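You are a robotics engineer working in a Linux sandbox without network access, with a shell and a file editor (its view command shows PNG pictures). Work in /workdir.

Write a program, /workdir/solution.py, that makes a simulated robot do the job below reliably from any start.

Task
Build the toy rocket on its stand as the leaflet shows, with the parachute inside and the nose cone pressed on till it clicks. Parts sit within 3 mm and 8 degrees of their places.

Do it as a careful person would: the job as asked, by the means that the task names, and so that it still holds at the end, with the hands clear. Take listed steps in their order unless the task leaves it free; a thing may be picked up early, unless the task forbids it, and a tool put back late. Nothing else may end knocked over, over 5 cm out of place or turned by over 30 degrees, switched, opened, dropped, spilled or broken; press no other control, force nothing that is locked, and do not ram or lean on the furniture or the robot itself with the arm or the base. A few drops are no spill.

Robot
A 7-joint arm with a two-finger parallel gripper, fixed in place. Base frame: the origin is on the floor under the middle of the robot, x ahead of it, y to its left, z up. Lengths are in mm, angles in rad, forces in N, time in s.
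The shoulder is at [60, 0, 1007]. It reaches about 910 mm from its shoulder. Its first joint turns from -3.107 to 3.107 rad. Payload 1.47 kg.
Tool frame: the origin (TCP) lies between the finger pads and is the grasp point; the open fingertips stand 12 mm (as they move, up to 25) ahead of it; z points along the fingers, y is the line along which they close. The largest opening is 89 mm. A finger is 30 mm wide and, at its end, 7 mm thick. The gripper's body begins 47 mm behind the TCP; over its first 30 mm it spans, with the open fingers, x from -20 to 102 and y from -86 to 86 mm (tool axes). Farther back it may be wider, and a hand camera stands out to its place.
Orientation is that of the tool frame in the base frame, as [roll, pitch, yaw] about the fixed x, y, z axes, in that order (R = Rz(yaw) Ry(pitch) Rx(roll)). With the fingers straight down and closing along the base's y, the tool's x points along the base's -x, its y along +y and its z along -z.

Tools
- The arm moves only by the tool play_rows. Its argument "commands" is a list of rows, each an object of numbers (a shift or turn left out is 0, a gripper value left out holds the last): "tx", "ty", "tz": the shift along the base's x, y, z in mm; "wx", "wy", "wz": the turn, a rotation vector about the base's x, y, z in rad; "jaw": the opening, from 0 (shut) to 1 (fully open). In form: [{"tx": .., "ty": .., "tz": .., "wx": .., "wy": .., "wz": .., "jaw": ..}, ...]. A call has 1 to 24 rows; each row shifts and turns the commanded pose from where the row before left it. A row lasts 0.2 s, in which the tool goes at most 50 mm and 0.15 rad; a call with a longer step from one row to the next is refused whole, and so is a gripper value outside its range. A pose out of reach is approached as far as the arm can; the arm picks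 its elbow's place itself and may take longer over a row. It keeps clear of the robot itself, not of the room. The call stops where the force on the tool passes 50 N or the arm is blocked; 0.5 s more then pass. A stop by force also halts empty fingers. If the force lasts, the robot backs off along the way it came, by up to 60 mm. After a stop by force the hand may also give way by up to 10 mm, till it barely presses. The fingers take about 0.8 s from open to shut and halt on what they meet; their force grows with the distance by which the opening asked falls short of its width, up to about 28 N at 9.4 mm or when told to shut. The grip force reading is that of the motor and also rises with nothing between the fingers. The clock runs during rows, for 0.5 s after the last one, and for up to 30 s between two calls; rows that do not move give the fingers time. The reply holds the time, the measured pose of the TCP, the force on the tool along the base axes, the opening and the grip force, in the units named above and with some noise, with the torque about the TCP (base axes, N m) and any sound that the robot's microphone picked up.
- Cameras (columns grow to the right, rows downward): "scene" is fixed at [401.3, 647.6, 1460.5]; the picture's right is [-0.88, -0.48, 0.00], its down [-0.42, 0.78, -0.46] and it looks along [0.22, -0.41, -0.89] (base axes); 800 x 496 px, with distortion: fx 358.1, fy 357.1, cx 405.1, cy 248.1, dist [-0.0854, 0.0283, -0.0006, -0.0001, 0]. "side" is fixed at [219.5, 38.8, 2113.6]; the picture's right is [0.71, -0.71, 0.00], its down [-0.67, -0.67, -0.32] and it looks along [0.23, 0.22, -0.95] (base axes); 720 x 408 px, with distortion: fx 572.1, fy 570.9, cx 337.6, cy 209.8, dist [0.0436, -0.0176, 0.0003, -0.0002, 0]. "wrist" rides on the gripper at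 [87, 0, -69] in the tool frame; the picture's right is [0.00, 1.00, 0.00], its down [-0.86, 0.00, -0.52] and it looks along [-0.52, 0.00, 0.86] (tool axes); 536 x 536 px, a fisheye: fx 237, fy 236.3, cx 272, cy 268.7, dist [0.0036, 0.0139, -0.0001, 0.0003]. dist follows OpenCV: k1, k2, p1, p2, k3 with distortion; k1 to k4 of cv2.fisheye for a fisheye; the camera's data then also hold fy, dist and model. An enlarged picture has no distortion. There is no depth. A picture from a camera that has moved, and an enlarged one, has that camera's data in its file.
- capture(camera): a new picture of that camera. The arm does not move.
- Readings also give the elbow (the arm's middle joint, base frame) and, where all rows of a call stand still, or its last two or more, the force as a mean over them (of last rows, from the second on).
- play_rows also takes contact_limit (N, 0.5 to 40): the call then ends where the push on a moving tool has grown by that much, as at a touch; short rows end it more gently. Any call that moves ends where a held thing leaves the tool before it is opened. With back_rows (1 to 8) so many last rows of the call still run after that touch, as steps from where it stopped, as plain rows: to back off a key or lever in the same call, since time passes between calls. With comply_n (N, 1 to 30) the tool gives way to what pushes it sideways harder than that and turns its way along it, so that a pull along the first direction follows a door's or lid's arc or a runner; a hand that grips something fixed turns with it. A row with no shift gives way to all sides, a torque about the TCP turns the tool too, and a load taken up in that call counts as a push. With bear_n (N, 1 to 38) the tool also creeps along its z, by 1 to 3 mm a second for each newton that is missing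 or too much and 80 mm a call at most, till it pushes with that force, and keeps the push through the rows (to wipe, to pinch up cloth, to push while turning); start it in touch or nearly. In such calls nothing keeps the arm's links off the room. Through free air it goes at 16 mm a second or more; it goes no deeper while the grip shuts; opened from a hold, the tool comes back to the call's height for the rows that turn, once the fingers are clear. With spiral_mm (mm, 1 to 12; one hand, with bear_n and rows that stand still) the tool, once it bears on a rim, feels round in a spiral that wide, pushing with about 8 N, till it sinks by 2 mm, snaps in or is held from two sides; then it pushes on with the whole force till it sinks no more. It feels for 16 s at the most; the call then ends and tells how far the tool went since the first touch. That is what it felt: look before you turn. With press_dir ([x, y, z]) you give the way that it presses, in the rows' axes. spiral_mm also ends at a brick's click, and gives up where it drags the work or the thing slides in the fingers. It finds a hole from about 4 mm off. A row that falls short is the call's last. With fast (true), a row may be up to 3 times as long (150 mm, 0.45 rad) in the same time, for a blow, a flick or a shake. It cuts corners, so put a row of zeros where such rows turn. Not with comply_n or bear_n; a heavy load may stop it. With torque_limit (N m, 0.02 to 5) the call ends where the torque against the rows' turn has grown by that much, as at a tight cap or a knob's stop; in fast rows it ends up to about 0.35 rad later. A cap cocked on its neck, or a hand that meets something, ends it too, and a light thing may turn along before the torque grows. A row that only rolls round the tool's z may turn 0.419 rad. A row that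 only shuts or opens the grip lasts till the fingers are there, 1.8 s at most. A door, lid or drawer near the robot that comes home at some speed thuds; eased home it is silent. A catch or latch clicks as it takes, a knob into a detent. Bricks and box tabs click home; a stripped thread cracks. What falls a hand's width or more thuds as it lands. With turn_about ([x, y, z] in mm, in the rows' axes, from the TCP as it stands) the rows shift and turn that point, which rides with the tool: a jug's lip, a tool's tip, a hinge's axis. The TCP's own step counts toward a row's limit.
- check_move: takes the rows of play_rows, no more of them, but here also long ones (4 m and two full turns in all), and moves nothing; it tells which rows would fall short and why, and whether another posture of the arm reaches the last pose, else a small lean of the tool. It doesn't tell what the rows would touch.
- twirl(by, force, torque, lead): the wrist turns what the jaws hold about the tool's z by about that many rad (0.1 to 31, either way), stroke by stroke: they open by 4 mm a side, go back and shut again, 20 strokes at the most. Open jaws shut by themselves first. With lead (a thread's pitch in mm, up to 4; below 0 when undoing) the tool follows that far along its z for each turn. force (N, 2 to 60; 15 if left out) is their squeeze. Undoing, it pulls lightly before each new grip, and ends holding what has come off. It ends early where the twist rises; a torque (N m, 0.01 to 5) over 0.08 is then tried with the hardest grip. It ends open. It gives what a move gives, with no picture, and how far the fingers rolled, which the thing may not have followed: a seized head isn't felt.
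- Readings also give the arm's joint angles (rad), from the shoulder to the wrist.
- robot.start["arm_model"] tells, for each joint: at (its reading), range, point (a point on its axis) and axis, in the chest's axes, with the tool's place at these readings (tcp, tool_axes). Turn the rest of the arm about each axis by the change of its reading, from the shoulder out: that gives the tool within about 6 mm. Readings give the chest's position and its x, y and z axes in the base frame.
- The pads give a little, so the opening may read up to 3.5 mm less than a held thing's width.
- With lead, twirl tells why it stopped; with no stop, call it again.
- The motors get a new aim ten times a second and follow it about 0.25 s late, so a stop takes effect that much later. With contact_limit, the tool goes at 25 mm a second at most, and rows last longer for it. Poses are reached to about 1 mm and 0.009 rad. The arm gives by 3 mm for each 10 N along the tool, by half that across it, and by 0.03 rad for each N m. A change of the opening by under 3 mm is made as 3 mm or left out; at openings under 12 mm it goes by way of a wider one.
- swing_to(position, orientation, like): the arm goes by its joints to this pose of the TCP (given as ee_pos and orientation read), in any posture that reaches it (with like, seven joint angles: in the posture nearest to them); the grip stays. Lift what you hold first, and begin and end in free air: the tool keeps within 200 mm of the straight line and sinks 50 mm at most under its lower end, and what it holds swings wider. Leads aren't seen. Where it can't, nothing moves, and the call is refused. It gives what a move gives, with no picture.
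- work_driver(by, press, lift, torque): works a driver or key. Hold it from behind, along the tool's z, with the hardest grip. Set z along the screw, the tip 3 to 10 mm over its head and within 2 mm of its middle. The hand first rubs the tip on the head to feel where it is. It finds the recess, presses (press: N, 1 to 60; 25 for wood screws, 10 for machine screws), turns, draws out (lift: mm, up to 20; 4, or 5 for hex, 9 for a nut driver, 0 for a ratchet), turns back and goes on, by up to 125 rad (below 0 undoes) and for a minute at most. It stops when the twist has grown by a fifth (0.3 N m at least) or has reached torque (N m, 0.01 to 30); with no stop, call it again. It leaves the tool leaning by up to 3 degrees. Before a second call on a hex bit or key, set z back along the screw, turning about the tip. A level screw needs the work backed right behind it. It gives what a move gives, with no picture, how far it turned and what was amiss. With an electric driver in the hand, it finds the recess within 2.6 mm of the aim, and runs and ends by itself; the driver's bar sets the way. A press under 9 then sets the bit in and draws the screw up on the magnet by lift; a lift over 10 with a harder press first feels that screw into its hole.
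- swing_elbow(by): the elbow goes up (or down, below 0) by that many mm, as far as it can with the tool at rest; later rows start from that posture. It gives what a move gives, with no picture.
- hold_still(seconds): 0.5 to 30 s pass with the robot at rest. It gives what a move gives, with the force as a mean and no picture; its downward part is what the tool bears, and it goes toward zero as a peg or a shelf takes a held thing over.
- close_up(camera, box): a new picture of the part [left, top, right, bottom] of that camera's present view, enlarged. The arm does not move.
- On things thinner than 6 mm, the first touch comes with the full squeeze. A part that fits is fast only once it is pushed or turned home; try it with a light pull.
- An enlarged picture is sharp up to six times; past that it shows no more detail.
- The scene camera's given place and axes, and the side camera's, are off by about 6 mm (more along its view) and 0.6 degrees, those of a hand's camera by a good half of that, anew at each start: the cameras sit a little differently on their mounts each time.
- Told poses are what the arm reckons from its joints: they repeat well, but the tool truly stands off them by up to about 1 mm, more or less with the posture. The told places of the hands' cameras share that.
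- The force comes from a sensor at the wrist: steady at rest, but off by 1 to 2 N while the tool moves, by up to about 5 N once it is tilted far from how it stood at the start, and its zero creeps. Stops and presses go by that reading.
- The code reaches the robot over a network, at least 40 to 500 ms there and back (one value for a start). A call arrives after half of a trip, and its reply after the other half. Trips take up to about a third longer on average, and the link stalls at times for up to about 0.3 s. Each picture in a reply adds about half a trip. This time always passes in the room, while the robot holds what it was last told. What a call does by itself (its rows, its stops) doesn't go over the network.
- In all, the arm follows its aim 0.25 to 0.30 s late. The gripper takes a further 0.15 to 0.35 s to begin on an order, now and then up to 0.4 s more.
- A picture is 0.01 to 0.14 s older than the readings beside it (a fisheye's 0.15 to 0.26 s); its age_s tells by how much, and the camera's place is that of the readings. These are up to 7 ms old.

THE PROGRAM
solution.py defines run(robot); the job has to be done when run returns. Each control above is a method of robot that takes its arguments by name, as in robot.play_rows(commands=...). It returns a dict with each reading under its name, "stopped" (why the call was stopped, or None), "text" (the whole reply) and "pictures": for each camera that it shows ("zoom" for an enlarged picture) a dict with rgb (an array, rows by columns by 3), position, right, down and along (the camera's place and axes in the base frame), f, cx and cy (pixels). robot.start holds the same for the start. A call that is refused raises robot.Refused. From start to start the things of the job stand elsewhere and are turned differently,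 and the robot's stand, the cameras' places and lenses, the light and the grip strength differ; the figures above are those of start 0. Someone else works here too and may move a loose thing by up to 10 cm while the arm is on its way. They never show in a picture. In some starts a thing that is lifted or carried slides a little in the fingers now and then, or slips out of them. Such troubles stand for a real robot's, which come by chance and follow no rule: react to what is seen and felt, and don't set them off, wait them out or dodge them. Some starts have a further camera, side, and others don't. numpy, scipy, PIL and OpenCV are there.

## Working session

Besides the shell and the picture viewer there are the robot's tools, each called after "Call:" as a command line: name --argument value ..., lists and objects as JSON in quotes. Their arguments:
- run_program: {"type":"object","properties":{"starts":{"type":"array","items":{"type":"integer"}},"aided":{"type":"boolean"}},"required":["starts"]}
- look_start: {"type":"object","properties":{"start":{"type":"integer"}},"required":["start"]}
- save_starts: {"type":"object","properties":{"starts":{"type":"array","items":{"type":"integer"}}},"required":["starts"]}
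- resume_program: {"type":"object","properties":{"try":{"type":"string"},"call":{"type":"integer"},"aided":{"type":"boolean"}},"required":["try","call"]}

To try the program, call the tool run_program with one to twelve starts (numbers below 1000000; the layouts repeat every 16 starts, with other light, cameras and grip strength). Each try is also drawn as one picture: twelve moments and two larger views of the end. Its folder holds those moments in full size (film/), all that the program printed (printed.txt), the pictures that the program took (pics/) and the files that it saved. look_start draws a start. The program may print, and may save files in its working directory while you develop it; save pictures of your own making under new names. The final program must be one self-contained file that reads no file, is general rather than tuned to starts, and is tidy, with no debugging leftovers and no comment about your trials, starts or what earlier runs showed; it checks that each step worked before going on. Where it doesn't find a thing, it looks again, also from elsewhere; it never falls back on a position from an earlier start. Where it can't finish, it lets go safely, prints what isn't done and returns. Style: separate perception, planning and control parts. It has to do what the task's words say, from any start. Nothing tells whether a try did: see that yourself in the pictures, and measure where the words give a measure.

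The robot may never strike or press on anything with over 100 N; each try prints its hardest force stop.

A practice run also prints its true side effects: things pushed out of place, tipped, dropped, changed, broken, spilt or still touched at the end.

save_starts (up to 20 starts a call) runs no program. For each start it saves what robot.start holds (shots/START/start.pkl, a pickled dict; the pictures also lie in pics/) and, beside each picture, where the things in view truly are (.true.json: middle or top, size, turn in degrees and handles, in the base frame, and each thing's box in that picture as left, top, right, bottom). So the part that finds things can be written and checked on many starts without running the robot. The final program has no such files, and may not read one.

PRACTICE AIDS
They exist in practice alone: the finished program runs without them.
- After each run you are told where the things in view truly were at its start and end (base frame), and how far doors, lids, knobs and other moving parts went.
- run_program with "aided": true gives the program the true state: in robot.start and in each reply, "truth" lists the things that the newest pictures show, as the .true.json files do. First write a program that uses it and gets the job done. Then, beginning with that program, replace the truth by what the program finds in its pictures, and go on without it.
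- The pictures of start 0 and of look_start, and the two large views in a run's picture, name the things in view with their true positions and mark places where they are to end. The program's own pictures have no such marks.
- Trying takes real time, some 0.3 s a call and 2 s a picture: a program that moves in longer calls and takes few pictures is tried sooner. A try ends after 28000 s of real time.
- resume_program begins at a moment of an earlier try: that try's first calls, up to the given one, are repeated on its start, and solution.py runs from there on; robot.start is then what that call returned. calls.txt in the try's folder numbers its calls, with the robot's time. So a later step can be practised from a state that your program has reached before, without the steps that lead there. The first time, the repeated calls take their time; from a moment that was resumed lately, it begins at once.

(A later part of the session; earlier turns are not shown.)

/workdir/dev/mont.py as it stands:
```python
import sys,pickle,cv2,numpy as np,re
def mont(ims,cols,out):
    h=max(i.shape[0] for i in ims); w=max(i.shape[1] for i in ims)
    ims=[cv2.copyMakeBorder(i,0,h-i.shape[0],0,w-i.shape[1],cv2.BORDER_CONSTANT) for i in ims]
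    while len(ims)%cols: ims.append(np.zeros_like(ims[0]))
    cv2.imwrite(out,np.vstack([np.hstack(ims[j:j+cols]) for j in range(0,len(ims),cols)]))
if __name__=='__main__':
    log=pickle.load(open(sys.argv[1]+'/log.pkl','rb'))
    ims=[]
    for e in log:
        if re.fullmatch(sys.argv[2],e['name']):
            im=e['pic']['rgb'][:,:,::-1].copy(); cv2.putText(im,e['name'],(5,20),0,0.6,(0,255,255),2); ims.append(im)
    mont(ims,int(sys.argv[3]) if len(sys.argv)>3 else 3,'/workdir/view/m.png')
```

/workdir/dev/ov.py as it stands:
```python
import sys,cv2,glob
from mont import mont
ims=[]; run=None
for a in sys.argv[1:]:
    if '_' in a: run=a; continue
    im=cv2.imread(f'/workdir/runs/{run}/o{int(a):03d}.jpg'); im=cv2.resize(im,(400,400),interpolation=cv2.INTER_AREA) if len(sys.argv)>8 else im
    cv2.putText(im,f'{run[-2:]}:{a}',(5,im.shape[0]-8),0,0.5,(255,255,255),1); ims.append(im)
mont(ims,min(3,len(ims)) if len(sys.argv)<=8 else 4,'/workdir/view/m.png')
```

```bash
cd /workdir/dev && sed -n 310,345p src/80_job.py; cat src/60_plan.py
```

```text
    @property
    def load(self):
        return self.arm.force - self.free

    def touch(self, depth):
        """Feels its way down by up to `depth` mm, till the hand or what it holds just bears on something."""
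        self.arm.wait()
        self.free = self.arm.force
        for _ in range(round(depth / 0.8)):
            self.mover.slide(raised(self.arm.aim, -0.8), 1, rest=2)
            print('  touch', self.arm.pose.p.round(1), self.load.round(1))
            if self.load[2] > 1.0:
                break

    def pick(self, thing, grip):
        arm, planner, bench = self.arm, self.planner, self.bench
        thing.misses.append(grip)
        self.mover.travel(planner.approach(thing, grip), grip.opening)
        if not self.scout.measure(thing, 5):
            raise Trouble(f'the {thing.part.name} is not where it was')
        tool = raised(thing.pose @ grip.open, 1.5 * grip.by_edges)
        self.mover.slide(planner.approach(thing, grip), 10, rest=0)
        self.mover.slide(tool, 5, contact_limit=6)
        arm.settle(tool, np.zeros(3), 0.5)
        if grip.by_edges:
            self.touch(8)
        slip = (grip.open.p - thing.pose.inv()(arm.pose.p)) @ grip.open.R * [1, 0, 1]
        arm.set_jaws(0)
        if not grip.width - 4 < arm.width < grip.width + 2.5 or arm.width < 1.4:
            arm.set_jaws(grip.opening)
            raise Trouble(f'the fingers did not close on the {thing.part.name}')
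        bench.held, bench.grip, bench.offset = thing, grip, grip.shut.inv().shifted(slip)
        thing.base, thing.misses = None, []
        self.mover.slide(planner.lifted(thing, arm.aim), 6)



class Obstacles:
    """The table and some things on it."""

    def __init__(self, things):
        self.solids = [(solid, thing.slack) for thing in things for solid in thing.solids]
        self.centres = np.array([s.pose(s.spans.mean(1)) for s, _ in self.solids]).reshape(-1, 3)
        self.sizes = np.array([np.linalg.norm(np.ptp(s.spans, axis=1)) / 2 + slack for s, slack in self.solids])

    def gap(self, points, enough=30.0):
        """The least distance from the points to anything, up to `enough`."""
        gap = min(enough, points[:, 2].min() - TABLE - 1.0)
        nearest = np.clip(self.centres, points.min(0), points.max(0))
        for k in np.flatnonzero(np.linalg.norm(nearest - self.centres, axis=1) < self.sizes + gap):
            solid, slack = self.solids[k]
            gap = min(gap, solid.distance(points).min() - slack)
        return gap


class Hand:
    """The hand's bulk at one opening, with what it carries (tool frame)."""

    def __init__(self, width, load=None):
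        fingers, rest = hand_solids(width)
        self.fingers = np.vstack([solid.skin(6) for solid in fingers] + ([] if load is None else [load]))
        self.rest = np.vstack([solid.skin(16) for solid in rest])

    def gap(self, pose, obstacles):
        return min(obstacles.gap(pose(self.fingers)), obstacles.gap(pose(self.rest), 34) - 4)

    def height(self, pose):
        return min(pose(self.fingers)[:, 2].min(), pose(self.rest)[:, 2].min()) - TABLE


class Fitting:
    """How a part is gripped, and how it goes on its base."""

    def __init__(self, thickness, floors, places, depth, least, crown, offsets=(0,), span=0.0):
        self.thickness = thickness      # its width between the fingers
        self.floors = floors            # heights on the part that the fingers may come down to
        self.offsets = offsets          # distances of the grip from the part's z
        self.places = places            # its seated poses in the base's frame
        self.depth = depth              # how far it slides from the first touch to its seat
        self.least = least              # how far it has to be in before it may be let go
        self.crown = np.array(crown)    # where the fingertips push it home
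        self.span = span                # and how far open they are for that


def all_round(z, count=24, x=0.0):
    return [spun(Pose(None, UP * z), k * 2 * math.pi / count) @ Pose(None, (x, 0, 0)) for k in range(count)]


FITTINGS = {STAND: Fitting(8, [29], [], 0, 0, (0, 0, 56)),
            TAIL: Fitting(42, [26], all_round(26, 4), 30, 20, (0, 0, 73)),
            FIN: Fitting(2.9, [18], all_round(4, 4, 12.4), 52, 14, (22.5, 0, 45.6), offsets=(27.5, 34)),
            TUBE: Fitting(42, [60], all_round(56), 17, 12, (0, 0, 93.6), span=28),
            PARACHUTE: Fitting(31.5, [44], all_round(18), 77, 30, (0, 0, 79)),
            NOSE: Fitting(42, [14, 9], all_round(83), 12, 5, (0, 0, 75))}
HEADROOM = 110.0                                # the hand crosses the table this high, over any loose part
APPROACH_SPARE, RELEASE_SPARE = 22.0, 10.0      # how much wider than a part the fingers come and leave
PINCH_SPARE = 9.0                               # and how much wider they come for a fin's edges

# A cost, two opposite points on a fin's edges, and leans of the tool. The first lets the fin be stood up.
LEANS = (0, -0.2, 0.2, -0.4, 0.4, -0.6, 0.6, -0.8, 0.8)
FIN_PINCHES = [(0.0, (0, 0, 17), (47.5, 0, 17), (-1.01, 1.01)),
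               (0.0, (3, 0, 0), (3, 0, 51.2), LEANS), (0.4, (7, 0, 0), (7, 0, 51.2), LEANS),
               (0.6, (0, 0, 6), (47.5, 0, 6), LEANS), (0.5, (0, 0, 15), (47.5, 0, 15), LEANS),
               (1.2, (0.6, 0, 1.3), (29.4, 0, 35.1), LEANS)]


def lean_of(pose):
    return angle_between(pose.axis, -UP)


def raised(pose, height):
    return pose.shifted(UP * height)


def backed(pose, distance):
    return pose.shifted(-pose.axis * distance)


class Grip:
    """A way to hold a part: the tool's pose in the part's frame before the fingers shut, and after."""

    def __init__(self, width, before, shut, style, by_edges=False):
        self.width, self.open, self.shut = width, before, shut
        self.style = style              # grips of one style differ only by a turn that the part does not show
        self.by_edges = by_edges
        self.opening = width + (PINCH_SPARE if by_edges else APPROACH_SPARE)

    def resembles(self, other):
        return np.linalg.norm(self.open.p - other.open.p) < 8 and np.linalg.norm(self.open.R - other.open.R) < 0.25


def grips(thing):
    """All the ways to hold a thing by its sides as it stands or lies, with their costs."""
    part, fitting = thing.part, FITTINGS[thing.part]
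    if part is FIN or part is STAND:
        spins = np.arange(0, 6.28, math.pi if part is FIN else QUARTER)
    elif abs(thing.pose.axis[2]) > 0.9:
        spins = np.arange(24) * math.pi / 12
    else:
        spins = bearing(thing.pose.R[2]) + np.array([0, math.pi])
    pitches = np.radians(np.arange(-42, 43, 6) if thing.upright else np.arange(-180, 180, 6))
    overlaps = [13] if thing.upright else [13, 8]
    rolls = [0, -0.035, 0.035, -0.06, 0.06] if thing.base else [0]      # a fin has that much play in its holder
    for offset, floor, overlap, spin, pitch, roll in itertools.product(
            fitting.offsets, fitting.floors, overlaps, spins, pitches, rolls):
        height = floor + overlap * abs(math.cos(pitch)) + 16.3 * abs(math.sin(pitch))
        anchor = Pose(turn(UP * spin) @ turn([0, pitch, 0]) @ DOWNWARD, (offset, 0, height))
        shut = backed(anchor, fingertip(fitting.thickness) - overlap)
        before = shut.turned(turn([roll, 0, 0]), np.array([offset, 0, 6.0]))
        cost = 1.5 * pitch ** 2 + 0.05 * (13 - overlap) + 0.03 * (offset - fitting.offsets[0]) + 25 * abs(roll)
        cost += 2.5 * (part is FIN and not spin)        # the camera is to see the fin's bar
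        if lean_of(thing.pose @ before) < 0.9:
            yield cost, Grip(fitting.thickness, before, shut, (offset, floor, overlap, pitch, part.period and spin))


def pinches(fin):
    """The ways to take a lying fin by two of its edges with the very fingertips, with their costs."""
    face = np.array([0, math.copysign(1, fin.pose.R[2, 1]), 0])
    for (cost, a, b, leans), hand, depth in itertools.product(FIN_PINCHES, (-1, 1), (4, 1.5, -0.6, -2.5)):
        a, b = np.array(a), np.array(b)
        width, across = np.linalg.norm(b - a), hand * unit(b - a)
        for lean in leans:
            axes = np.c_[np.cross(face, across), across, -face] @ turn([0, lean, 0])
            lowest = np.array([-16.3 * np.sign(lean), 0, fingertip(width)])
            for contact in ([-12.5 * np.sign(lean)] if lean else [0, -6, 6, -11.5, 11.5]):
                contact = np.array([contact, 0, fingertip(width) - 2])
                tool = Pose(axes, (a + b) / 2 - axes @ contact)
                tool = tool.shifted(-face * (tool(lowest) @ face + depth))
                if lean_of(fin.pose @ tool) < 1.1:
                    yield (cost + 0.25 * (4 - depth) + 1.5 * (depth < -1) + 0.03 * abs(contact[0]),
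                           Grip(width, tool, tool, (*a, hand, lean, contact[0]), True))


class Planner:
    """Chooses grips, places and routes that are in reach and touch nothing."""

    def __init__(self, kinematics):
        self.kinematics = kinematics

    def arm_gap(self, joints, obstacles):
        _, points, axes = self.kinematics.forward(joints)
        spine = [points[5] - back * axes[4] for back in range(0, 330, 55)] + [(points[5] + points[6]) / 2]
        return obstacles.gap(np.array(spine), 85) - 55

    def strain(self, poses, hand, obstacles):
        """How awkward the worst of these tool poses is; infinite if one is out of reach or collides."""
        worst = 0.0
        for pose in poses:
            gap = hand.gap(pose, obstacles)
            joints = self.kinematics.posture(pose) if gap > 0.3 else None
            if joints is None or self.arm_gap(joints, obstacles) < 5:
                return math.inf
            worst = max(worst, 2 / (gap + 2) + self.kinematics.awkwardness(joints))
        return worst

    @staticmethod
    def shortfall(part, grip, base):
        """How far above its seat the part has to be let go, because the hand meets the base."""
        fitting = FITTINGS[part]
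        hand, alone = Hand(fitting.thickness), Obstacles([Thing(base.part, Pose(None, UP * 1000), 0.0)])
        seated = raised(fitting.places[0] @ grip, 1000)
        for height in np.arange(0, fitting.depth - fitting.least + 0.1, 1.0):
            if hand.gap(raised(seated, height), alone) > 1.4:
                return height
        return None

    @staticmethod
    def hover(tool, place, base):
        """Where the tool waits over a seat, a little aside, so that the camera sees both part and base."""
        aside = unit((tool(CAMERA_MOUNT.p) - tool.p) * [1, 1, 0])
        return raised(tool, base.part.height - place.p[2] + 16).shifted(-18 * aside)

    def placing(self, part, grip, base, places, things):
        """The best of the places for a part held with this grip: (cost, place, shortfall), or None."""
        fitting, short = FITTINGS[part], self.shortfall(part, grip, base)
        if short is None or part is not NOSE and lean_of(grip) > 0.65:
            return None
        obstacles = Obstacles([thing for thing in things if thing.root is not base.root or thing.base is None and thing is not base])
        hand, best = Hand(fitting.thickness + RELEASE_SPARE), None
        options = []
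        for place in places:
            stance = stance_of(base.pose @ place @ grip)
            options.append((0.15 * abs(stance[5]) + 0.5 * abs(stance[3]) + max(stance[4], 0), place))
        for cost, place in sorted(options, key=lambda entry: entry[0]):
            if best and cost >= best[0]:
                break
            tool = base.pose @ place @ grip
            last = raised(tool, short)
            cost += self.strain([last, raised(self.hover(tool, place, base), 25), backed(last, 45)], hand, obstacles)
            if cost < (best[0] if best else math.inf):
                best = cost, place
        return best and (best[0] + (0.8 + 0.01 * short) * (short > 0), best[1], short)

    def parking(self, part, grip, width, standing, sites, things):
        """The best pose on the table for a part held with this grip: (cost, pose), or None.

        Unless it is `standing`, it lies with its top toward the robot, from where it is easily stood up.
        """
        spins = [0] if standing or part is FIN else np.arange(36) * math.pi / 18
        rests = [spun(rest, spin) for rest in (part.rests[:1] if standing else part.rests[1:]) for spin in spins]
        rest = raised(min(rests, key=lambda rest: lean_of(rest @ grip)), TABLE)
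        hand, obstacles = Hand(width + RELEASE_SPARE), Obstacles(things)
        sink = max(0, -hand.height(rest @ grip))       # the fingertips may meet the table a little before the part
        if lean_of(rest @ grip) > 0.95 or sink > (3 if standing else 10):
            return None
        for rank, site in enumerate(sites):
            yaws = azimuth(site) + (np.arange(12) * math.pi / 6 if standing else
                                    math.pi - bearing(rest.axis) + np.array([0, -0.3, 0.3]))
            options = []
            for yaw in yaws:
                pose = Pose.upright(*site[:2], 0, yaw) @ rest
                tool = pose @ grip
                cost = self.strain([raised(tool, sink + 4), raised(tool, 40), backed(tool, 45)], hand, obstacles)
                if not standing and cost < math.inf:
                    later = Pose.upright(*site[:2], TABLE + 20, bearing(-pose.axis)) @ Pose(turn([0, -1, 0]) @ DOWNWARD)
                    cost += self.strain([backed(later, 15), backed(later, 75)], hand, obstacles)
                options.append((cost + 0.15 * abs(stance_of(tool)[5]) + 0.2 * rank, pose))
            best = min(options, key=lambda entry: entry[0])
            if best[0] < math.inf:
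                return best
        return None

    def picking(self, thing, things, choices, plan_placing):
        """The best of some grips on a thing, or None. `plan_placing(grip)` begins with the cost of putting it down."""
        obstacles = Obstacles([other for other in things if other is not thing])
        itself = Obstacles([Thing(thing.part, thing.pose, 0.0)])
        options, hands, placings, best, bound = [], {}, {}, (math.inf, None), math.inf
        for cost, grip in choices:
            tool = thing.pose @ grip.open
            cost += 3 * lean_of(tool) ** 2 + 0.1 * abs(stance_of(tool)[5]) + 2 * sum(map(grip.resembles, thing.misses))
            options.append((cost, grip))
        for cost, grip in sorted(options, key=lambda entry: entry[0]):
            tool = thing.pose @ grip.open
            if cost >= bound:
                break
            hand = hands[grip.opening] = hands.get(grip.opening) or Hand(grip.opening)
            if itself.gap(tool(hand.rest)) < 5:
                continue
            cost += self.strain([tool, self.approach(thing, grip), self.lifted(thing, tool)], hand, obstacles)
            if cost < best[0]:
                if grip.style not in placings:
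                    placings[grip.style] = (plan_placing(grip) or [math.inf])[0]
                if cost + placings[grip.style] < best[0]:
                    best, bound = (cost + placings[grip.style], grip), cost + min(placings[grip.style], 1.0)
        return best[1]

    @staticmethod
    def approach(thing, grip):
        """The tool's pose just before the fingers come level with the thing."""
        nearest = grip.open.inv()(thing.part.skin)[:, 2].min()
        return backed(thing.pose @ grip.open, fingertip(grip.width) - nearest + (20 if grip.by_edges else 10))

    @staticmethod
    def lifted(thing, tool):
        """The tool's pose once the thing is off its support; a fin leaves its holder along the pads."""
        way = UP - (UP @ tool.R[:, 1]) * tool.R[:, 1]
        return tool.shifted(way * {FIN: 30, STAND: 8}.get(thing.part, 20))

    def pushing(self, thing, things):
        """The tool's pose, in the seated thing's frame, with the fingertips on its crown; or None."""
        fitting, seat = FITTINGS[thing.part], thing.base.pose @ thing.place
        hand = Hand(fitting.span)
        obstacles = Obstacles([Thing(other.part, other.pose, 0.0 if other.base else other.slack)
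                               for other in things if other is not thing])
        crown, best = seat(fitting.crown), (math.inf, None)
        for lean in (0, 0.15, 0.3):
            for spin in np.arange(24) * math.pi / 12:
                sideways = heading(azimuth(crown) + QUARTER)
                tool = Pose(turn(-lean * sideways) @ turn(UP * (seat.yaw + spin)) @ DOWNWARD, crown)
                tool = backed(tool, fingertip(fitting.span))
                cost = 5 * lean + 0.15 * abs(stance_of(tool)[5])
                if cost < best[0]:
                    cost += self.strain([tool, raised(tool, thing.pose.p[2] - seat.p[2] + 25)], hand, obstacles)
                    best = min(best, (cost, seat.inv() @ tool), key=lambda entry: entry[0])
        return best[1]

    @staticmethod
    def sites(near, things, table, run=0):
        """Free spots where the hand can work all round, with `run` mm of free way toward the robot; the best first."""
        points = plane_grid((-600, -700), (800, 700), 15).reshape(-1, 3)
        reach = np.hypot(*(points - SHOULDER)[:, :2].T)
        points = points[(reach > 420 + run / 4) & (reach < 620) & (table.depth(points) > 80)]
        inward = unit((SHOULDER - points) * [1, 1, 0])
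        room = np.min([thing.part.distance(thing.pose.inv()(points + inward * back + UP * 5)) - 45 * (thing.part is LEAFLET)
                       for thing in things for back in range(0, run + 1, 40)], axis=0)
        cost = np.linalg.norm(points - near, axis=1) + 5 * np.maximum(0, 115 - room) + 30 * np.maximum(0, 75 - room)
        cost[room < (50 if run else 75)] = math.inf
        sites = []
        while np.isfinite(cost).any() and len(sites) < 6:
            sites.append(points[np.argmin(cost)])
            cost[np.linalg.norm(points - sites[-1], axis=1) < 60] = math.inf
        return sites

    def lookout(self, point, hand, obstacles):
        """A tool pose from which the camera looks down on a point."""
        for height, back in itertools.product((150, 200, 260, 320), (95, 150, 30, 250)):
            distance = np.clip(radius(point) - back, 290, 620)
            pose = pose_of([*(SHOULDER + distance * heading(azimuth(point)))[:2], TABLE + height, 0, -0.3, 0])
            if hand.gap(pose, obstacles) > 25 and self.kinematics.posture(pose) is not None:
                return pose
        raise Trouble('there is no place to look from')

    def waypoint(self, stance, height, inward):
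        """A stance lifted to a height and drawn in, at least as far as the arm's reach asks."""
        point = np.r_[stance[:2], max(stance[2], height)]
        for pull in np.arange(inward, 250, 20):
            distance = max(radius(point) - pull, min(radius(point), 400))
            lifted = np.r_[(SHOULDER + distance * heading(azimuth(point)))[:2], point[2], stance[3:]]
            if self.kinematics.posture(pose_of(lifted)) is not None:
                break
        return lifted

    def route(self, joints, start, goal, hand, obstacles, headroom, by_joints, margin):
        """A way from the stance `start` to the tool pose `goal`: up, across and down; None if there is none.

        It is a list of stances, each with the posture to swing into, or with None for a straight move.
        Swinging across keeps the elbow up, which straight moves let wander to the side.
        """
        end = stance_of(goal)
        ends = [(pose.p, hand.gap(pose, obstacles), hand.height(pose)) for pose in (pose_of(start), goal)]

        def clear(pose, q, least):
            need = min([margin] + [gap - 1 + 0.01 * margin * np.linalg.norm(pose.p - p) for p, gap, _ in ends])
            floor = min([headroom] + [low - 3 + 1.5 * max(0, math.hypot(*(pose.p - p)[:2]) - 30) for p, _, low in ends])
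            return (hand.gap(pose, obstacles) >= max(need, least) and hand.height(pose) >= floor
                    and self.arm_gap(q, obstacles) >= 0)

        def follow(stances, swung):
            legs, q = [], joints
            for k, (a, b) in enumerate(zip(stances, stances[1:])):
                if k == swung:
                    posture = self.kinematics.posture(pose_of(b))
                    if posture is None or not all(clear(self.kinematics.forward(step)[0], step, margin + 10)
                                                  for step in np.linspace(q, posture, 30)):
                        return None
                    q = posture
                    legs.append((b, posture))
                elif np.abs(a - b).max() > 1e-6:
                    for pose in blend(a, b, 22):
                        q, miss = self.kinematics.solve(pose, q, 6)
                        if miss > 3 or not clear(pose, q, -math.inf):
                            return None
                    legs.append((b, None))
            return legs

        def ways():
            short = np.linalg.norm((end - start)[:2]) < 130 and np.linalg.norm((end - start)[3:]) < 1.2
            if short or not by_joints:
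                yield [start, end], None
            for swung, inward in itertools.product((1, None) if by_joints else (None,), (0, 120)):
                for height in np.arange(min(start[2], end[2]), TABLE + 420, 25):
                    yield [start, self.waypoint(start, height, inward), self.waypoint(end, height, inward), end], swung

        return next((legs for legs in itertools.starmap(follow, ways()) if legs is not None), None)
```

```bash
cd /workdir/dev && cat src/70_arm.py src/45_refine.py; cat x_drop.py
```

```text
# ======================================================================================
# Control: the arm, the jaws and the cameras
# ======================================================================================

OUT_OF_REACH = 'out of reach'


class Trouble(Exception):
    """A step did not work out."""


def eased(length):
    """How much of a way is done after each row, if it takes `length` rows at full speed and begins and ends gently."""
    speeds = [1.0] * math.ceil(length) if length < 0.3 else [0.3, 0.7] + [1.0] * max(0, math.ceil(length - 2)) + [0.7, 0.3]
    return np.cumsum(speeds) / sum(speeds)


def blend(start, goal, speed):
    """Poses, one a row, from one stance to another."""
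    a, b = pose_of(start), pose_of(goal)
    swing = abs(goal[5] - start[5] + azimuth(b.p) - azimuth(a.p)) + 1.3 * np.linalg.norm((goal - start)[3:5])
    return [pose_of(start + share * (goal - start)) for share in eased(max(np.linalg.norm(b.p - a.p) / speed, swing / 0.125))]


class Arm:
    """Moves the tool, and keeps the last readings."""

    def __init__(self, robot):
        self.robot = robot
        self.reading = robot.start
        self.aim = self.pose
        self.heard = ''

    @property
    def pose(self):
        return Pose(Rotation.from_euler('xyz', self.reading['orientation']).as_matrix(), self.reading['ee_pos'])

    @property
    def joints(self):
        return np.array(self.reading['joint angles'], float)

    @property
    def stance(self):
        q = self.joints
        return stance_of(self.aim, q[0] + q[2] - q[6] - azimuth(self.aim.p) if abs(q[6]) > 2 else 0.0)

    @property
    def width(self):
        return float(self.reading['width'])

    @property
    def force(self):
        return np.array(self.reading.get('mean force', self.reading['ft_force']), float)

    @property
    def clicked(self):
        return 'snap' in self.heard or 'click' in self.heard

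    def call(self, control, **arguments):
        try:
            self.reading = getattr(self.robot, control)(**arguments)
        except self.robot.Refused as refusal:
            raise Trouble(f'{control} was refused: {refusal}')
        self.heard += self.reading['text'].lower()
        return self.reading['stopped']

    def play(self, poses, opening=None, rest=1, **options):
        """Runs through the poses, one a row. Returns why it was stopped, or None."""
        rows, last = [], self.aim
        for pose in poses:
            step = np.r_[pose.p - last.p, turn_vector(pose.R @ last.R.T)]
            count = max(1, math.ceil(np.linalg.norm(step[:3]) / 49), math.ceil(np.linalg.norm(step[3:]) / 0.148))
            rows += [dict(zip(('tx', 'ty', 'tz', 'wx', 'wy', 'wz'), (step / count).tolist())) for _ in range(count)]
            last = pose
        if opening is not None:
            rows[0]['jaw'] = min(1.0, opening / FULL_OPENING)
        rows += [{'tx': 0.0}] * rest
        size = math.ceil(len(rows) / math.ceil(len(rows) / 24))
        for first in range(0, len(rows), size):
            stopped = self.call('play_rows', commands=rows[first:first + size], **options)
            if not stopped and OUT_OF_REACH in self.reading['text']:
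                stopped = OUT_OF_REACH
            if stopped:
                self.aim = self.pose
                return stopped
        self.aim = last
        return None

    def slide(self, goal, speed, **options):
        """A short straight move at `speed` mm a row."""
        count = max(1, math.ceil(np.linalg.norm(goal.p - self.aim.p) / speed),
                    math.ceil(np.linalg.norm(turn_vector(goal.R @ self.aim.R.T)) / 0.08))
        return self.play([self.aim.between(goal, (k + 1) / count) for k in range(count)], **options)

    def settle(self, goal, point, tolerance):
        """Nudges the tool till a point of the tool frame stands right over its place at `goal`.

        The joints move in steps that are worth most of a millimetre, so this takes a few tries.
        """
        for attempt in range(4):
            error = goal(point) - self.pose(point)
            if math.hypot(error[0], error[1]) < tolerance * (1 + 0.25 * attempt) and abs(error[2]) < 1.2:
                return
            wobble = UP * 0.5 * (-1) ** attempt
            self.play([self.aim.shifted(0.7 * error * [1, 1, 0.6] + wobble)], rest=2)

    def set_jaws(self, opening):
        self.call('play_rows', commands=[{'jaw': min(1.0, opening / FULL_OPENING)}])

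    def wait(self, seconds=0.5):
        self.call('hold_still', seconds=seconds)

    def swing(self, pose, joints):
        """Goes to a pose by the joints, into the posture given."""
        stopped = self.call('swing_to', position=pose.p.tolist(), like=joints.tolist(),
                            orientation=Rotation.from_matrix(pose.R).as_euler('xyz').tolist())
        self.aim = self.pose if stopped else pose
        return stopped


class Eyes:
    """Takes pictures and gives them their best known pose in the base frame."""

    def __init__(self, robot, arm):
        self.robot, self.arm = robot, arm
        self.lens = robot.start['pictures']['wrist']
        self.mount = CAMERA_MOUNT
        self.calibrated = False
        self.offsets = []

    def _posed(self, data):
        """The hand camera's picture, and the tool's pose when it was taken."""
        tool = Picture(data).pose @ CAMERA_MOUNT.inv()
        self.offsets = self.offsets[-11:] + [self.arm.pose.p - tool.p]
        tool = tool.shifted(np.median(self.offsets, axis=0))
        return Picture(data, tool @ self.mount), tool

    def whole(self, camera='wrist'):
        data = self.robot.capture(camera=camera)['pictures'][camera]
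        return self._posed(data)[0] if camera == 'wrist' else Picture(data)

    def calibrate(self):
        """Measures how the camera sits on the hand, by the open fingers, unless that is done."""
        if self.calibrated:
            return
        finger = np.array([[15, 52, 10], [-15, 44, 10], [-15, 44, -22], [8, 58, -24]])
        pictures = [self.close(self.arm.pose(finger * [1, side, 1]), 12)[0] for side in (-1, 1)]
        mount, share = fit_mount(pictures, self.arm.width)
        if share > 0.6:
            self.mount, self.calibrated = mount, share > 0.8

    def close(self, points, margin):
        """An enlarged picture of these points (base frame) and of `margin` mm around them."""
        view = Picture(self.lens, self.arm.pose @ self.mount)
        pixels = view.project(points)
        pixels = pixels[view.shows(pixels)]
        if not len(pixels):
            raise Trouble('the place is out of the hand camera\'s view')
        pad = margin * view.scale(np.mean(points, axis=0))
        middle = (pixels.min(0) + pixels.max(0)) / 2
        half = max((pixels.max(0) - pixels.min(0)).max() / 2 + pad, 45)
        box = np.clip(np.r_[middle - half, middle + half], 0, view.rgb.shape[0] - 1)
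        return self._posed(self.robot.close_up(camera='wrist', box=box.round().tolist())['pictures']['zoom'])



# ======================================================================================
# Perception: exact poses from enlarged pictures
# ======================================================================================

def spun(pose, angle):
    """The pose, turned about its own z."""
    return pose @ Pose.upright(0, 0, 0, angle)


def fit_resting(part, pose, picture, screens, reach, rough):
    """Fits a part that rests on something level, within `reach` mm of `pose`. If `rough`, its turn is open."""
    sightings, centre = [Sighting(part.shape, picture, screens)], pose(part.centre)
    standing = abs(pose.axis[2]) > 0.9
    guesses = [pose]
    if rough and (not standing or part.period > QUARTER):
        turns = [end + angle for end in ((0,) if standing else (0, math.pi)) for angle in np.arange(-4, 5) * 0.07]
        guesses = [pose.turned(turn(UP * angle), centre) for angle in turns]
    guesses = best_matches(sightings, guesses, reach, np.eye(3)[:2])[:2]
    fits = []
    for guess in guesses:
        if standing:
            pivot, spread = Pose(None, guess(part.centre)), [8, 8, 0.3 if part is FIN else 1, 0.004, 0.004, 0.15 if part.period else 1e-4]
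        else:
            across = unit(np.cross(guess.axis, UP))
            pivot = Pose(np.c_[np.cross(across, guess.axis), across, guess.axis], guess(part.centre))
            spread = [0.7, 8, 8, 0.15, 0.01, 0.01] if part is FIN else [1.5, 8, 8, 0.15, 0.04, 0.15 if part.period else 1e-4]
        fit = fit_pose(sightings, guess, pivot, spread)
        if rough and part.period == QUARTER:
            spins = best_matches(sightings, [spun(fit[0], a) for a in np.arange(12) * QUARTER / 12], 0, [UP])
            fit = max((fit_pose(sightings, spin, pivot, spread) for spin in spins[:3]), key=lambda entry: entry[1])
        fits.append(fit)
    pose, share = max(fits, key=lambda entry: entry[1])
    if part is TUBE and not standing and redness(picture, pose(UP * 86)) > redness(picture, pose(UP * 9)):
        return fit_resting(part, pose.turned(turn(UP * math.pi), pose(part.centre)), picture, screens, 3, False)
    return pose, share


def redness(picture, point):
    u, v = np.clip(picture.project(point), 4, np.array(picture.rgb.shape[1::-1]) - 5).astype(int)
    red, green, _ = picture.rgb[v - 4:v + 5, u - 4:u + 5].mean((0, 1)) + 4
    return math.log(red / green)


def fit_fins(ways, picture, screens, count):
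    """Of the holder's possible poses, the one that best shows `count` fins, and the poses of those it shows."""
    results = []
    for way in ways:
        cheeks = [*screens, way(HOLDER.shape.faces)]
        fits = [fit_resting(FIN, way @ place, picture, cheeks, 2, False) for place in FIN_PLACES]
        fits = [(pose, share) for pose, share in fits
                if share > 0.55 and Sighting(FIN.shape, picture, cheeks).cover(pose, 'red') > 0]
        results.append((way, sorted(fits, key=lambda fit: -fit[1])[:count]))
    way, fits = max(results, key=lambda result: sum(share for _, share in result[1]))
    return way, [pose for pose, _ in fits]


def patch_of(part, point, picture, solids):
    """The pixels of the patch of the part's colour around a point, leaving out what the solids cover."""
    scale = picture.scale(point)
    mask = (picture.colours()[part.colour] > 0.2) & ~silhouette(picture, solids, 2)
    _, labels, stats, _ = cv2.connectedComponentsWithStats(cv2.morphologyEx(mask.astype(np.uint8), cv2.MORPH_OPEN, np.ones((5, 5))))
    mask = (labels > 0) & (stats[labels, cv2.CC_STAT_AREA] > 40 * scale ** 2)
    _, labels = cv2.connectedComponents(cv2.dilate(mask.astype(np.uint8), np.ones((int(4 * scale),) * 2)))
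    pixels, labels = np.argwhere(mask)[:, ::-1], labels[mask]
    nearness = np.exp(-((pixels - picture.project(point)) ** 2).sum(1) / (30 * scale) ** 2)
    return pixels[labels == np.argmax(np.bincount(labels, nearness, 1))]


def outline_guesses(part, point, pictures, solids, count=12):
    """Poses, turned in all different ways, whose outlines match the part's patches in the pictures.

    Outlines are compared by how far they extend in each of many directions.
    """
    patches = [patch_of(part, point, picture, solids) for picture in pictures]
    if min(map(len, patches)) < 100:
        return []
    compass = np.array([heading(angle)[:2] for angle in np.arange(24) * math.pi / 12]).T
    corners = np.unique(part.shape.faces.reshape(-1, 3), axis=0) - part.centre
    wanted = np.concatenate([(patch @ compass).max(0) for patch in patches])

    def extents(points):
        return np.concatenate([(picture.project(points) @ compass).max(-2) for picture in pictures], -1)

    def misfit(change, rotation, centre):
        return np.r_[extents(corners @ (turn(change[3:]) @ rotation).T + centre + change[:3]) - wanted, change[3:]]

    slopes = extents((point + np.eye(3))[:, None]) - extents(point[None])
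    turns = Rotation.random(20000 if part is FIN else 1000, 0)
    gaps = wanted - extents(corners @ turns.inv().as_matrix() + point)
    shifts = gaps @ np.linalg.pinv(slopes)
    costs, guesses = np.abs(gaps - shifts @ slopes).sum(1), []
    for _ in range(count):
        k = int(np.argmin(costs))
        rotation, centre = turns[k].as_matrix(), point + shifts[k]
        change = least_squares(misfit, np.zeros(6), loss='cauchy', f_scale=4, x_scale=[1, 1, 1, 0.04, 0.04, 0.04],
                               max_nfev=25, args=(rotation, centre)).x
        guesses.append(Pose(turn(change[3:]) @ rotation, centre + change[:3]) @ Pose(None, -part.centre))
        near = (turns * turns[k].inv()).magnitude() < 0.3 if part is FIN else turns.apply(UP) @ rotation[:, 2] > 0.95
        costs[near] = math.inf
    return guesses


def fit_fallen(part, pose, sightings, solids):
    """Fits a part that lies anyhow near `pose`, in two pictures. The solids are those of things that look like it."""
    first, centre = sightings[0], pose(part.centre)
    guesses = outline_guesses(part, centre, [sighting.picture for sighting in sightings], solids)
    if part is not FIN:
        pose = fit_resting(part, pose, first.picture, [first.screens], 14, True)[0]
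        ray = first.picture.pose.p - pose(part.centre)
        guesses += [pose.shifted(ray / ray[2] * height) for height in (0, 7, 14)]
    fits = []
    for guess in guesses:
        if part.period == QUARTER:
            guess = best_matches(sightings, [spun(guess, a) for a in np.arange(12) * QUARTER / 12], 0, [UP])[0]
        fits.append(fit_pose(sightings, guess, Pose(guess.R, guess(part.centre)),
                             [6, 6, 6, 0.15, 0.15, 0.15 if part.period else 1e-4], (12, 9, 6, 4, 3, 2.5, 2, 2)))
    covers = np.array([sum(s.cover(pose, 'red') for s in sightings) * (part.colour == 'red') for pose, _ in fits])
    if not fits or part.colour == 'red' and covers.max() < 1000:
        return pose, 0.0
    return fits[np.argmax([share for _, share in fits] + 0.8 * covers / max(covers.max(), 1000))]


def fit_held(part, offset, picture, width, down):
    """Fits the part in the fingers, where it may have turned or slid `down` from `offset`. All is in the tool frame."""
    sighting, pads = Sighting(part.shape, picture, [hand_shape(width).faces]), Pose(None, UP * 8)
    spread = [0.6, 0.2, 2, 0.004, 0.03, 0.004] if part is FIN else [1.5, 0.5, 2, 0.015, 0.05, 0.04]
    fits = [fit_pose([sighting], offset, pads, spread)]
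    for slide in range(0, 37, 4):
        guesses = [offset.turned(turn([0, k * 0.07, 0]), pads.p).shifted(slide * unit(down * [1, 0, 1])) for k in range(-5, 6)]
        fits += [fit_pose([sighting], guess, pads, spread) for guess in best_matches([sighting], guesses, 2, np.eye(3)[::2])[:2]]
    covers = np.array([max(0, sighting.cover(pose, 'red')) * (part.colour == 'red') for pose, _ in fits])
    changes = np.array([np.linalg.norm(pose(part.skin) - offset(part.skin), axis=1).max() for pose, _ in fits])
    doubt = 0.4 if part is FIN and offset.R[0, 0] > 0 else 0.15        # seen tip first, a fin tells little
    merits = [share for _, share in fits] + 0.8 * covers / max(covers.max(), 1000) - doubt * ramp(changes, 0, 4)
    return fits[np.argmax(merits)]


def fit_height(part, seat, depth, picture, screens):
    """How far above its seat a part stands, at most `depth`, and the share of its edges that agree."""
    sightings = [Sighting(part.shape, picture, screens)]
    guesses = [seat.shifted(UP * height) for height in np.arange(0, depth + 3, 3.0)]
    guesses = [seat] + best_matches(sightings, guesses, 2, np.eye(3)[:2])[:2]
    spread = [0.7, 0.7, 8, 0.01, 0.01, 0.03 if part.period else 1e-4]
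    fits = [fit_pose(sightings, seat, seat, spread, start=guess) for guess in guesses]
    pose, share = max(fits, key=lambda fit: fit[1] - 0.005 * abs(fit[0].p[2] - seat.p[2]))
    return pose.p[2] - seat.p[2], share

# ---- practice only: lets parts go in mid-air, to have fallen parts to recover
_DROPS={'fin':1,'tail section':1,'body tube':1,'parachute':1,'nose cone':1}; _STOP_AFTER=''; _done={}
_ins=Fitter.insert
def _ins2(self,base,place):
    b,arm=self.bench,self.arm; t=b.held
    if _done.get(id(t),0)<_DROPS.get(t.part.name,0):
        _done[id(t)]=_done.get(id(t),0)+1
        rng=np.random.default_rng(int(abs(arm.pose.p).sum()*10))
        arm.slide(raised(arm.aim,75),20)
        way=(base.pose.p-arm.aim.p)*[1,1,0]; share=rng.uniform(0,0.9)**1.5
        arm.play(blend(arm.stance,arm.stance+np.r_[way*share+UP*15,0,0,0],35),rest=0)
        arm.play([arm.aim.shifted(unit(way)*12*k) for k in range(1,5)],opening=b.grip.width+25); arm.set_jaws(0)
        self.mover.check()
    return _ins(self,base,place)
Fitter.insert=_ins2
_adv=Builder.advance
def _adv2(self,things,base):
    if _STOP_AFTER=='fin' and things[0].part not in (TAIL,FIN): return
    return _adv(self,things,base)
Builder.advance=_adv2
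```

```bash
cd /workdir && ls runs | tail -8; ls runs/022_start3 | head -8; cat dev/x_dbg.py | head -70; grep -n "" runs/022_start3/trace.txt | tail -150 | cut -c1-200 | grep -n -i -E "o17[5-9]|o18[0-4]|nose|thud" | head -30
```

```text
021_start1
021_start2
022_start10
022_start12
022_start3
022_start4
022_start5
022_start7
calls.txt
film
film.png
o001.jpg
o001.pkl
o002.jpg
o002.pkl
o003.jpg


# ---- development wrappers
import pickle as _pk, time as _time, traceback as _tb
_LOG=open('trace.txt','w'); _N=[0]; _DEPTH=[0]; _CALLS=[0]
def _t(*a): _LOG.write(' '.join(str(x) for x in a)+'\n'); _LOG.flush()
_print=print
def print(*a):
    _t('PRINT',*a)
    if str(a[0])[:1].isupper(): _print(*a)
def _r(v,n=1): return np.round(np.asarray(v,float),n).tolist()
def _overlay(tag,sightings,pose):
    s=sightings[0]; im=s.picture.rgb[:,:,::-1].copy()
    im=(255*(im/255.)**0.7).astype(np.uint8)
    _,px,_=s.edges(pose)
    for u in px: cv2.circle(im,(int(u[0]*8),int(u[1]*8)),6,(0,255,0),-1,cv2.LINE_AA,3)
    cv2.putText(im,tag,(5,18),0,0.55,(0,255,255),2)
    _N[0]+=1; cv2.imwrite(f'o{_N[0]:03d}.jpg',im); return f'o{_N[0]:03d}'
_fr=fit_resting
def fit_resting(part,pose,picture,screens,reach,rough):
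    t=_time.time(); p,sh=_fr(part,pose,picture,screens,reach,rough)
    n=_overlay(f'{part.name} {sh:.2f}',[Sighting(part.shape,picture,screens)],p) if reach>2 else ''
    if n: _pk.dump(dict(kind='rest',part=part.name,pose=(pose.R,pose.p),out=(p.R,p.p),data=picture.data,cam=(picture.pose.R,picture.pose.p),screens=list(screens),reach=reach,rough=rough),open(n+'.pkl','wb'))
    _t('  fit',n,part.name,'share %.2f'%sh,'at',_r(p.p),'yaw %.1f'%math.degrees(p.yaw),'axis',_r(p.axis,3),'moved',_r(p.p-pose.p))
    return p,sh
_fh=fit_held
def fit_held(part,offset,picture,width,down):
    p,sh=_fh(part,offset,picture,width,down)
    n=_overlay(f'held {part.name} {sh:.2f}',[Sighting(part.shape,picture,[hand_shape(width).faces])],p)
    d=p@offset.inv()
    _pk.dump(dict(kind='held',part=part.name,pose=(offset.R,offset.p),out=(p.R,p.p),data=picture.data,cam=(picture.pose.R,picture.pose.p),width=width,down=down),open(n+'.pkl','wb'))
    _t('  held',n,part.name,'share %.2f'%sh,'slid',_r(d.p,2),'turn',_r(turn_vector(d.R),3))
    return p,sh
_call=Arm.call
def _call2(self,control,**k):
    try: st=_call(self,control,**k)
    except Trouble as e: _t('REFUSED',e); raise
    r=self.reading; _CALLS[0]+=1
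    o={a:b for a,b in k.items() if a not in('commands','like','position','orientation')}
    rows=k.get('commands',[]); tot=[sum(x.get(a,0) for x in rows) for a in ('tx','ty','tz')]
    extra=[l for l in r['text'].split('\n') if ':' not in l or l.split(':')[0] not in ('t','ee_pos','orientation','ft_force','ft_torque','width','finger_force','joint angles','elbow','chest position','chest axes','mean force',"joints allow a turn about the tool's z of")]
    _t(f"#{_CALLS[0]} t{r['t']:.0f}",control[:9],len(rows),_r(tot),o or '',[x['jaw'] for x in rows if 'jaw' in x][:1] or '','->',_r(r['ee_pos']),'F',_r(self.force),'w',r['width'],'q',_r(r['joint angles'],1),'|',' '.join(extra)[:260])
    return st
Arm.call=_call2
for _n in ('whole','close'):
    def _w(f):
        def g(self,*a,**k):
            r=f(self,*a,**k); _CALLS[0]+=1; return r
        return g
    setattr(Eyes,_n,_w(getattr(Eyes,_n)))
_fht=fit_height
def fit_height(part,seat,depth,picture,screens):
    h,sh=_fht(part,seat,depth,picture,screens)
    n=_overlay(f'height {part.name} {h:.1f} {sh:.2f}',[Sighting(part.shape,picture,screens)],seat.shifted(UP*h))
    _pk.dump(dict(kind='height',part=part.name,pose=(seat.R,seat.p),out=(seat.R,seat.p+UP*h),data=picture.data,cam=(picture.pose.R,picture.pose.p),screens=list(screens),depth=depth),open(n+'.pkl','wb'))
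    _t('  height',n,part.name,'%.1f share %.2f'%(h,sh)); return h,sh
_ov=Scout.overview
def _ov2(self):
    v=_ov(self); _N[0]+=1; n=f'o{_N[0]:03d}'; cv2.imwrite(n+'.jpg',v.picture.rgb[:,:,::-1])
    _pk.dump(dict(kind='view',data=v.picture.data,cam=(v.picture.pose.R,v.picture.pose.p),open=v.open,things=[(t.part.name,t.pose.R,t.pose.p) for t in self.bench.things()],table=self.bench.table and self.bench.table.corners),open(n+'.pkl','wb'))
    _t('  view',n,*['%s %.2f/%.1f'%(t.part.name[:5],*Evidence(t.part,[v],self.bench.things(t)).score(t.pose)) for t in self.bench.things(self.bench.leaflet) if t.base is None and math.hypot(*(t.centre-v.picture.pose.p)[:2])<330]); return v
Scout.overview=_ov2
_se=Evidence.search
def _se2(self,table):
    r=_se(self,table); _t('  search',self.part.name,*['%.2f%s%s'%(s,'U' if p.axis[2]>.9 else 'L',_r(p(self.part.centre)[:2],0)) for s,p in r[:3]]); return r
Evidence.search=_se2
_sw=Arm.swing
def _sw2(self,pose,joints):
    r=_sw(self,pose,joints)
    if np.abs(self.joints-joints).max()>0.15: _t('  swing wanted',_r(joints),'got',_r(self.joints))
2:1669:  fit o276 nose cone share 0.30 at [318.1, 491.2, 739.9] yaw -0.0 axis [0.001, 0.0, 1.0] moved [9.3, 1.2, -0.1]
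3:1670:  fallen o277 nose cone share 0.20 centre [308.8, 492.6, 742.1] up [-0.07, -0.21, -0.97] 3s
4:1671:>> study nose cone
9:1676:  fit o279 nose cone share 0.35 at [296.1, 487.8, 764.8] yaw 32.5 axis [0.822, 0.553, -0.139] moved [3.2, 4.3, 0.2]
10:1677:  fallen o280 nose cone share 0.23 centre [302.6, 490.3, 737.0] up [-0.07, 0.1, -0.99] 3s
13:1680:  view o282 stand 0.94/0.5 nose  0.40/1.0
14:1681:  search nose cone 0.50U[309.0, 490.0] 0.40L[325.0, 501.0] 0.27L[290.0, 479.0]
17:1684:  view o283 fin h 0.93/0.9 stand 0.91/0.4 nose  0.37/1.0
18:1685:  search nose cone 0.48U[309.0, 490.0] 0.37L[319.0, 490.0] 0.24L[505.0, 437.0]
22:1689:  search nose cone 0.48U[310.0, 494.0] 0.38L[319.0, 490.0] 0.23L[505.0, 437.0]
23:1690:PRINT Trying again: the nose cone was not found
25:1692:>> advance nose cone body tube
26:1693:>> fetch nose cone body tube
27:1694:>> inspect nose cone
30:1697:  view o285 stand 0.86/0.5 nose  0.32/1.0
31:1698:  fit o286 nose cone share 0.37 at [300.5, 484.7, 765.6] yaw -28.5 axis [0.682, 0.715, -0.153] moved [-40.0, -41.5, 1.0]
32:1699:>> locate nose cone
33:1700:  view o287 stand 0.94/0.5 nose  0.32/1.0
34:1701:  search nose cone 0.49U[306.0, 490.0] 0.39L[325.0, 501.0] 0.26L[290.0, 479.0]
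35:1702:>> study nose cone
41:1708:  fit o288 nose cone share 0.23 at [301.9, 475.7, 740.0] yaw -0.0 axis [-0.0, -0.0, 1.0] moved [-3.8, -14.3, 0.0]
42:1709:  fallen o289 nose cone share 0.24 centre [309.0, 494.2, 741.5] up [-0.09, -0.22, -0.97] 3s
43:1710:>> study nose cone
48:1715:  fit o291 nose cone share 0.44 at [299.4, 486.1, 764.4] yaw 40.2 axis [0.727, 0.677, -0.114] moved [6.6, 2.6, -0.1]
49:1716:  fallen o292 nose cone share 0.18 centre [306.7, 492.2, 742.1] up [0.09, 0.01, -1.0] 3s
52:1719:  view o294 stand 0.94/0.5 nose  0.41/1.0
53:1720:  search nose cone 0.50U[305.0, 490.0] 0.40L[324.0, 500.0] 0.23L[285.0, 474.0]
56:1723:  view o295 fin h 0.93/0.9 stand 0.93/0.5 nose  0.38/1.0
57:1724:  search nose cone 0.48U[309.0, 490.0] 0.37L[319.0, 490.0] 0.23L[505.0, 437.0]
61:1728:  search nose cone 0.48U[310.0, 494.0] 0.38L[319.0, 490.0] 0.26L[480.0, 460.0]
```

```bash
cd /workdir && n=$(grep -n "advance nose" runs/022_start3/trace.txt | head -1 | cut -d: -f1); sed -n "$n,\$p" runs/022_start3/trace.txt | head -62 | sed 's/ q \[[^]]*\]//' | cut -c1-210; grep -i -A12 "truly\|side eff" runs/022_start3/printed.txt | head -5
```

```text
>> advance nose cone body tube
>> fetch nose cone body tube
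>> inspect nose cone
>> travel
#784 t1214 play_rows 1 [0.0, 0.0, 0.0]  [1.0] -> [475.1, 425.2, 989.1] F [-0.6, 0.8, 0.0] w 88.8 | 
#785 t1216 swing_to 0 [0.0, 0.0, 0.0]   -> [358.0, 252.7, 890.4] F [-0.8, 0.8, 0.3] w 88.8 | 
  view o175 fin h 0.93/1.0 stand 0.85/0.5 nose  0.90/1.0
  fit o176 nose cone share 0.99 at [419.0, 279.9, 764.4] yaw -7.5 axis [0.301, 0.946, -0.119] moved [-0.2, 0.5, -0.2]
  grip nose S 7/90 r486
>> pick nose cone
>> travel
#788 t1221 play_rows 1 [0.0, 0.0, 0.0]  [0.7207207207207208] -> [358.0, 253.1, 890.5] F [-0.8, 0.8, 0.2] w 64.0 | 
#789 t1225 swing_to 0 [0.0, 0.0, 0.0]   -> [429.7, 314.8, 863.1] F [-0.5, 0.6, 0.4] w 64.0 | 
#790 t1227 play_rows 6 [0.0, 0.0, -50.0]   -> [430.4, 314.4, 813.2] F [-0.4, 0.8, 0.1] w 64.0 | 
  fit o177 nose cone share 0.96 at [419.1, 279.2, 765.4] yaw -7.0 axis [0.301, 0.946, -0.125] moved [0.1, -0.8, 0.8]
#792 t1228 play_rows 1 [0.2, -0.4, 0.9]   -> [430.4, 314.5, 813.3] F [-0.5, 0.7, 0.2] w 64.0 | 
#793 t1230 play_rows 10 [-1.7, -5.2, -43.4] {'contact_limit': 6}  -> [428.5, 308.5, 770.6] F [-0.5, 0.6, 0.2] w 64.0 | 
#794 t1232 play_rows 1 [0.0, 0.0, 0.0]  [0.0] -> [428.5, 308.6, 770.8] F [-0.4, 0.6, 0.1] w 41.5 | 
#795 t1234 play_rows 5 [-0.0, 0.0, 20.0]   -> [428.3, 308.3, 790.9] F [-0.6, 0.7, -0.3] w 41.5 | 
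#796 t1236 play_rows 5 [0.0, 0.0, 75.0]   -> [428.3, 309.3, 866.4] F [-0.6, 0.9, -0.3] w 41.5 | 
#797 t1237 play_rows 5 [30.0, 77.2, 15.0]   -> [458.9, 383.7, 881.3] F [-2.6, -5.1, 2.5] w 41.5 | 
#798 t1239 play_rows 5 [17.4, 44.7, 0.0]  [0.7545045045045046] -> [475.2, 431.0, 881.0] F [-0.6, 0.6, 0.0] w 67.2 | heard: thud, thud
#799 t1241 play_rows 1 [0.0, 0.0, 0.0]  [0.0] -> [475.2, 430.9, 881.2] F [-0.6, 0.6, 0.1] w 41.5 | heard: thud
>> insert body tube
>> travel
#800 t1244 play_rows 9 [-83.3, -86.3, 150.0]   -> [391.4, 344.1, 1031.1] F [-0.5, 0.5, -0.7] w 41.5 | 
#801 t1250 play_rows 24 [-8.3, -1.6, 0.0]   -> [384.6, 342.0, 1030.9] F [-1.3, 1.1, 2.0] w 41.5 | 
#802 t1252 play_rows 8 [82.5, 87.2, -41.6]   -> [465.8, 429.4, 989.5] F [-1.0, 1.1, 2.0] w 41.5 | 
  held o178 nose cone share 0.58 slid [-2.35, -0.25, -3.19] turn [-0.001, 0.072, 0.019]
PRINT Trying again: the nose cone has slid in the fingers
>> advance nose cone body tube
>> insert body tube
>> travel
#804 t1255 play_rows 6 [-2.8, 1.9, -2.1]   -> [464.0, 431.7, 987.5] F [-1.1, 1.1, 2.3] w 41.5 | 
  held o179 nose cone share 0.54 slid [-0.96, -0.08, 0.62] turn [-0.0, -0.005, -0.005]
#806 t1258 play_rows 6 [0.0, 0.0, -25.0] {'contact_limit': 4}  -> [463.9, 431.6, 962.4] F [-1.2, 1.1, 2.2] w 41.5 | 
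  held o180 nose cone share 0.72 slid [-4.66, -0.65, -2.17] turn [-0.002, 0.386, -0.013]
#808 t1262 play_rows 8 [0.0, 0.0, 25.0]   -> [463.5, 431.6, 987.4] F [-1.2, 0.9, 2.0] w 41.5 | 
PRINT Trying again: the nose cone has slid in the fingers
>> advance nose cone body tube
>> park
>> put_down
>> travel
#809 t1265 play_rows 6 [-0.0, -0.0, 71.3]   -> [463.6, 431.6, 1059.4] F [-1.2, 0.9, 2.2] w 41.5 | 
#810 t1270 play_rows 21 [-150.2, 60.7, -0.1]   -> [313.2, 492.2, 1059.5] F [-0.6, 0.5, -0.4] w 41.5 | 
#811 t1272 play_rows 12 [9.2, 17.9, -274.9]   -> [325.2, 514.6, 793.6] F [1.2, 3.2, 15.1] w 40.4 | 
  held o181 nose cone share 0.56 slid [5.58, 0.72, 14.92] turn [-0.006, 0.175, 0.019]
PRINT Trying again: the nose cone has slid in the fingers
>> advance nose cone body tube
>> park
>> put_down
>> travel
#813 t1276 play_rows 9 [4.6, -1.9, 15.8]   -> [327.3, 508.2, 798.7] F [-0.6, 0.7, -0.1] w 40.4 | 
  held o182 nose cone share 0.54 slid [-0.32, 0.05, 0.45] turn [-0.003, 0.011, -0.021]
#815 t1279 play_rows 4 [-0.8, 1.4, -12.3] {'contact_limit': 6}  -> [326.2, 509.6, 787.8] F [-1.1, 0.8, 2.3] w 40.4 | 
#816 t1280 hold_stil 0 [0.0, 0.0, 0.0] {'seconds': 0.5}  -> [326.4, 509.5, 787.8] F [-1.2, 1.1, 2.6] w 40.4 | 
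#817 t1281 play_rows 3 [0.0, 0.0, -0.8]   -> [326.4, 509.5, 787.8] F [-1.0, 1.1, 3.2] w 40.4 | 
PRINT   touch [326.4 509.5 787.8] [0.2 0.  0.6]
#818 t1282 play_rows 3 [0.0, 0.0, -0.8]   -> [326.5, 509.5, 787.7] F [-1.1, 0.8, 4.8] w 40.4 | 
PRINT   touch [326.5 509.5 787.7] [ 0.1 -0.3  2.2]
#819 t1284 play_rows 1 [0.0, 0.0, 0.0]  [0.5855855855855856] -> [326.6, 509.1, 787.6] F [-0.6, 0.8, 0.6] w 52.0 | 
#820 t1286 play_rows 5 [16.6, 13.4, 39.6]   -> [342.3, 523.4, 824.8] F [-0.6, 0.6, 0.3] w 52.0 | 
```

```bash
cd /workdir/dev && python3 ov.py 022_start3 177 178 180 181 182 277 2>&1 | tail -2
```

```text
(no output)
```

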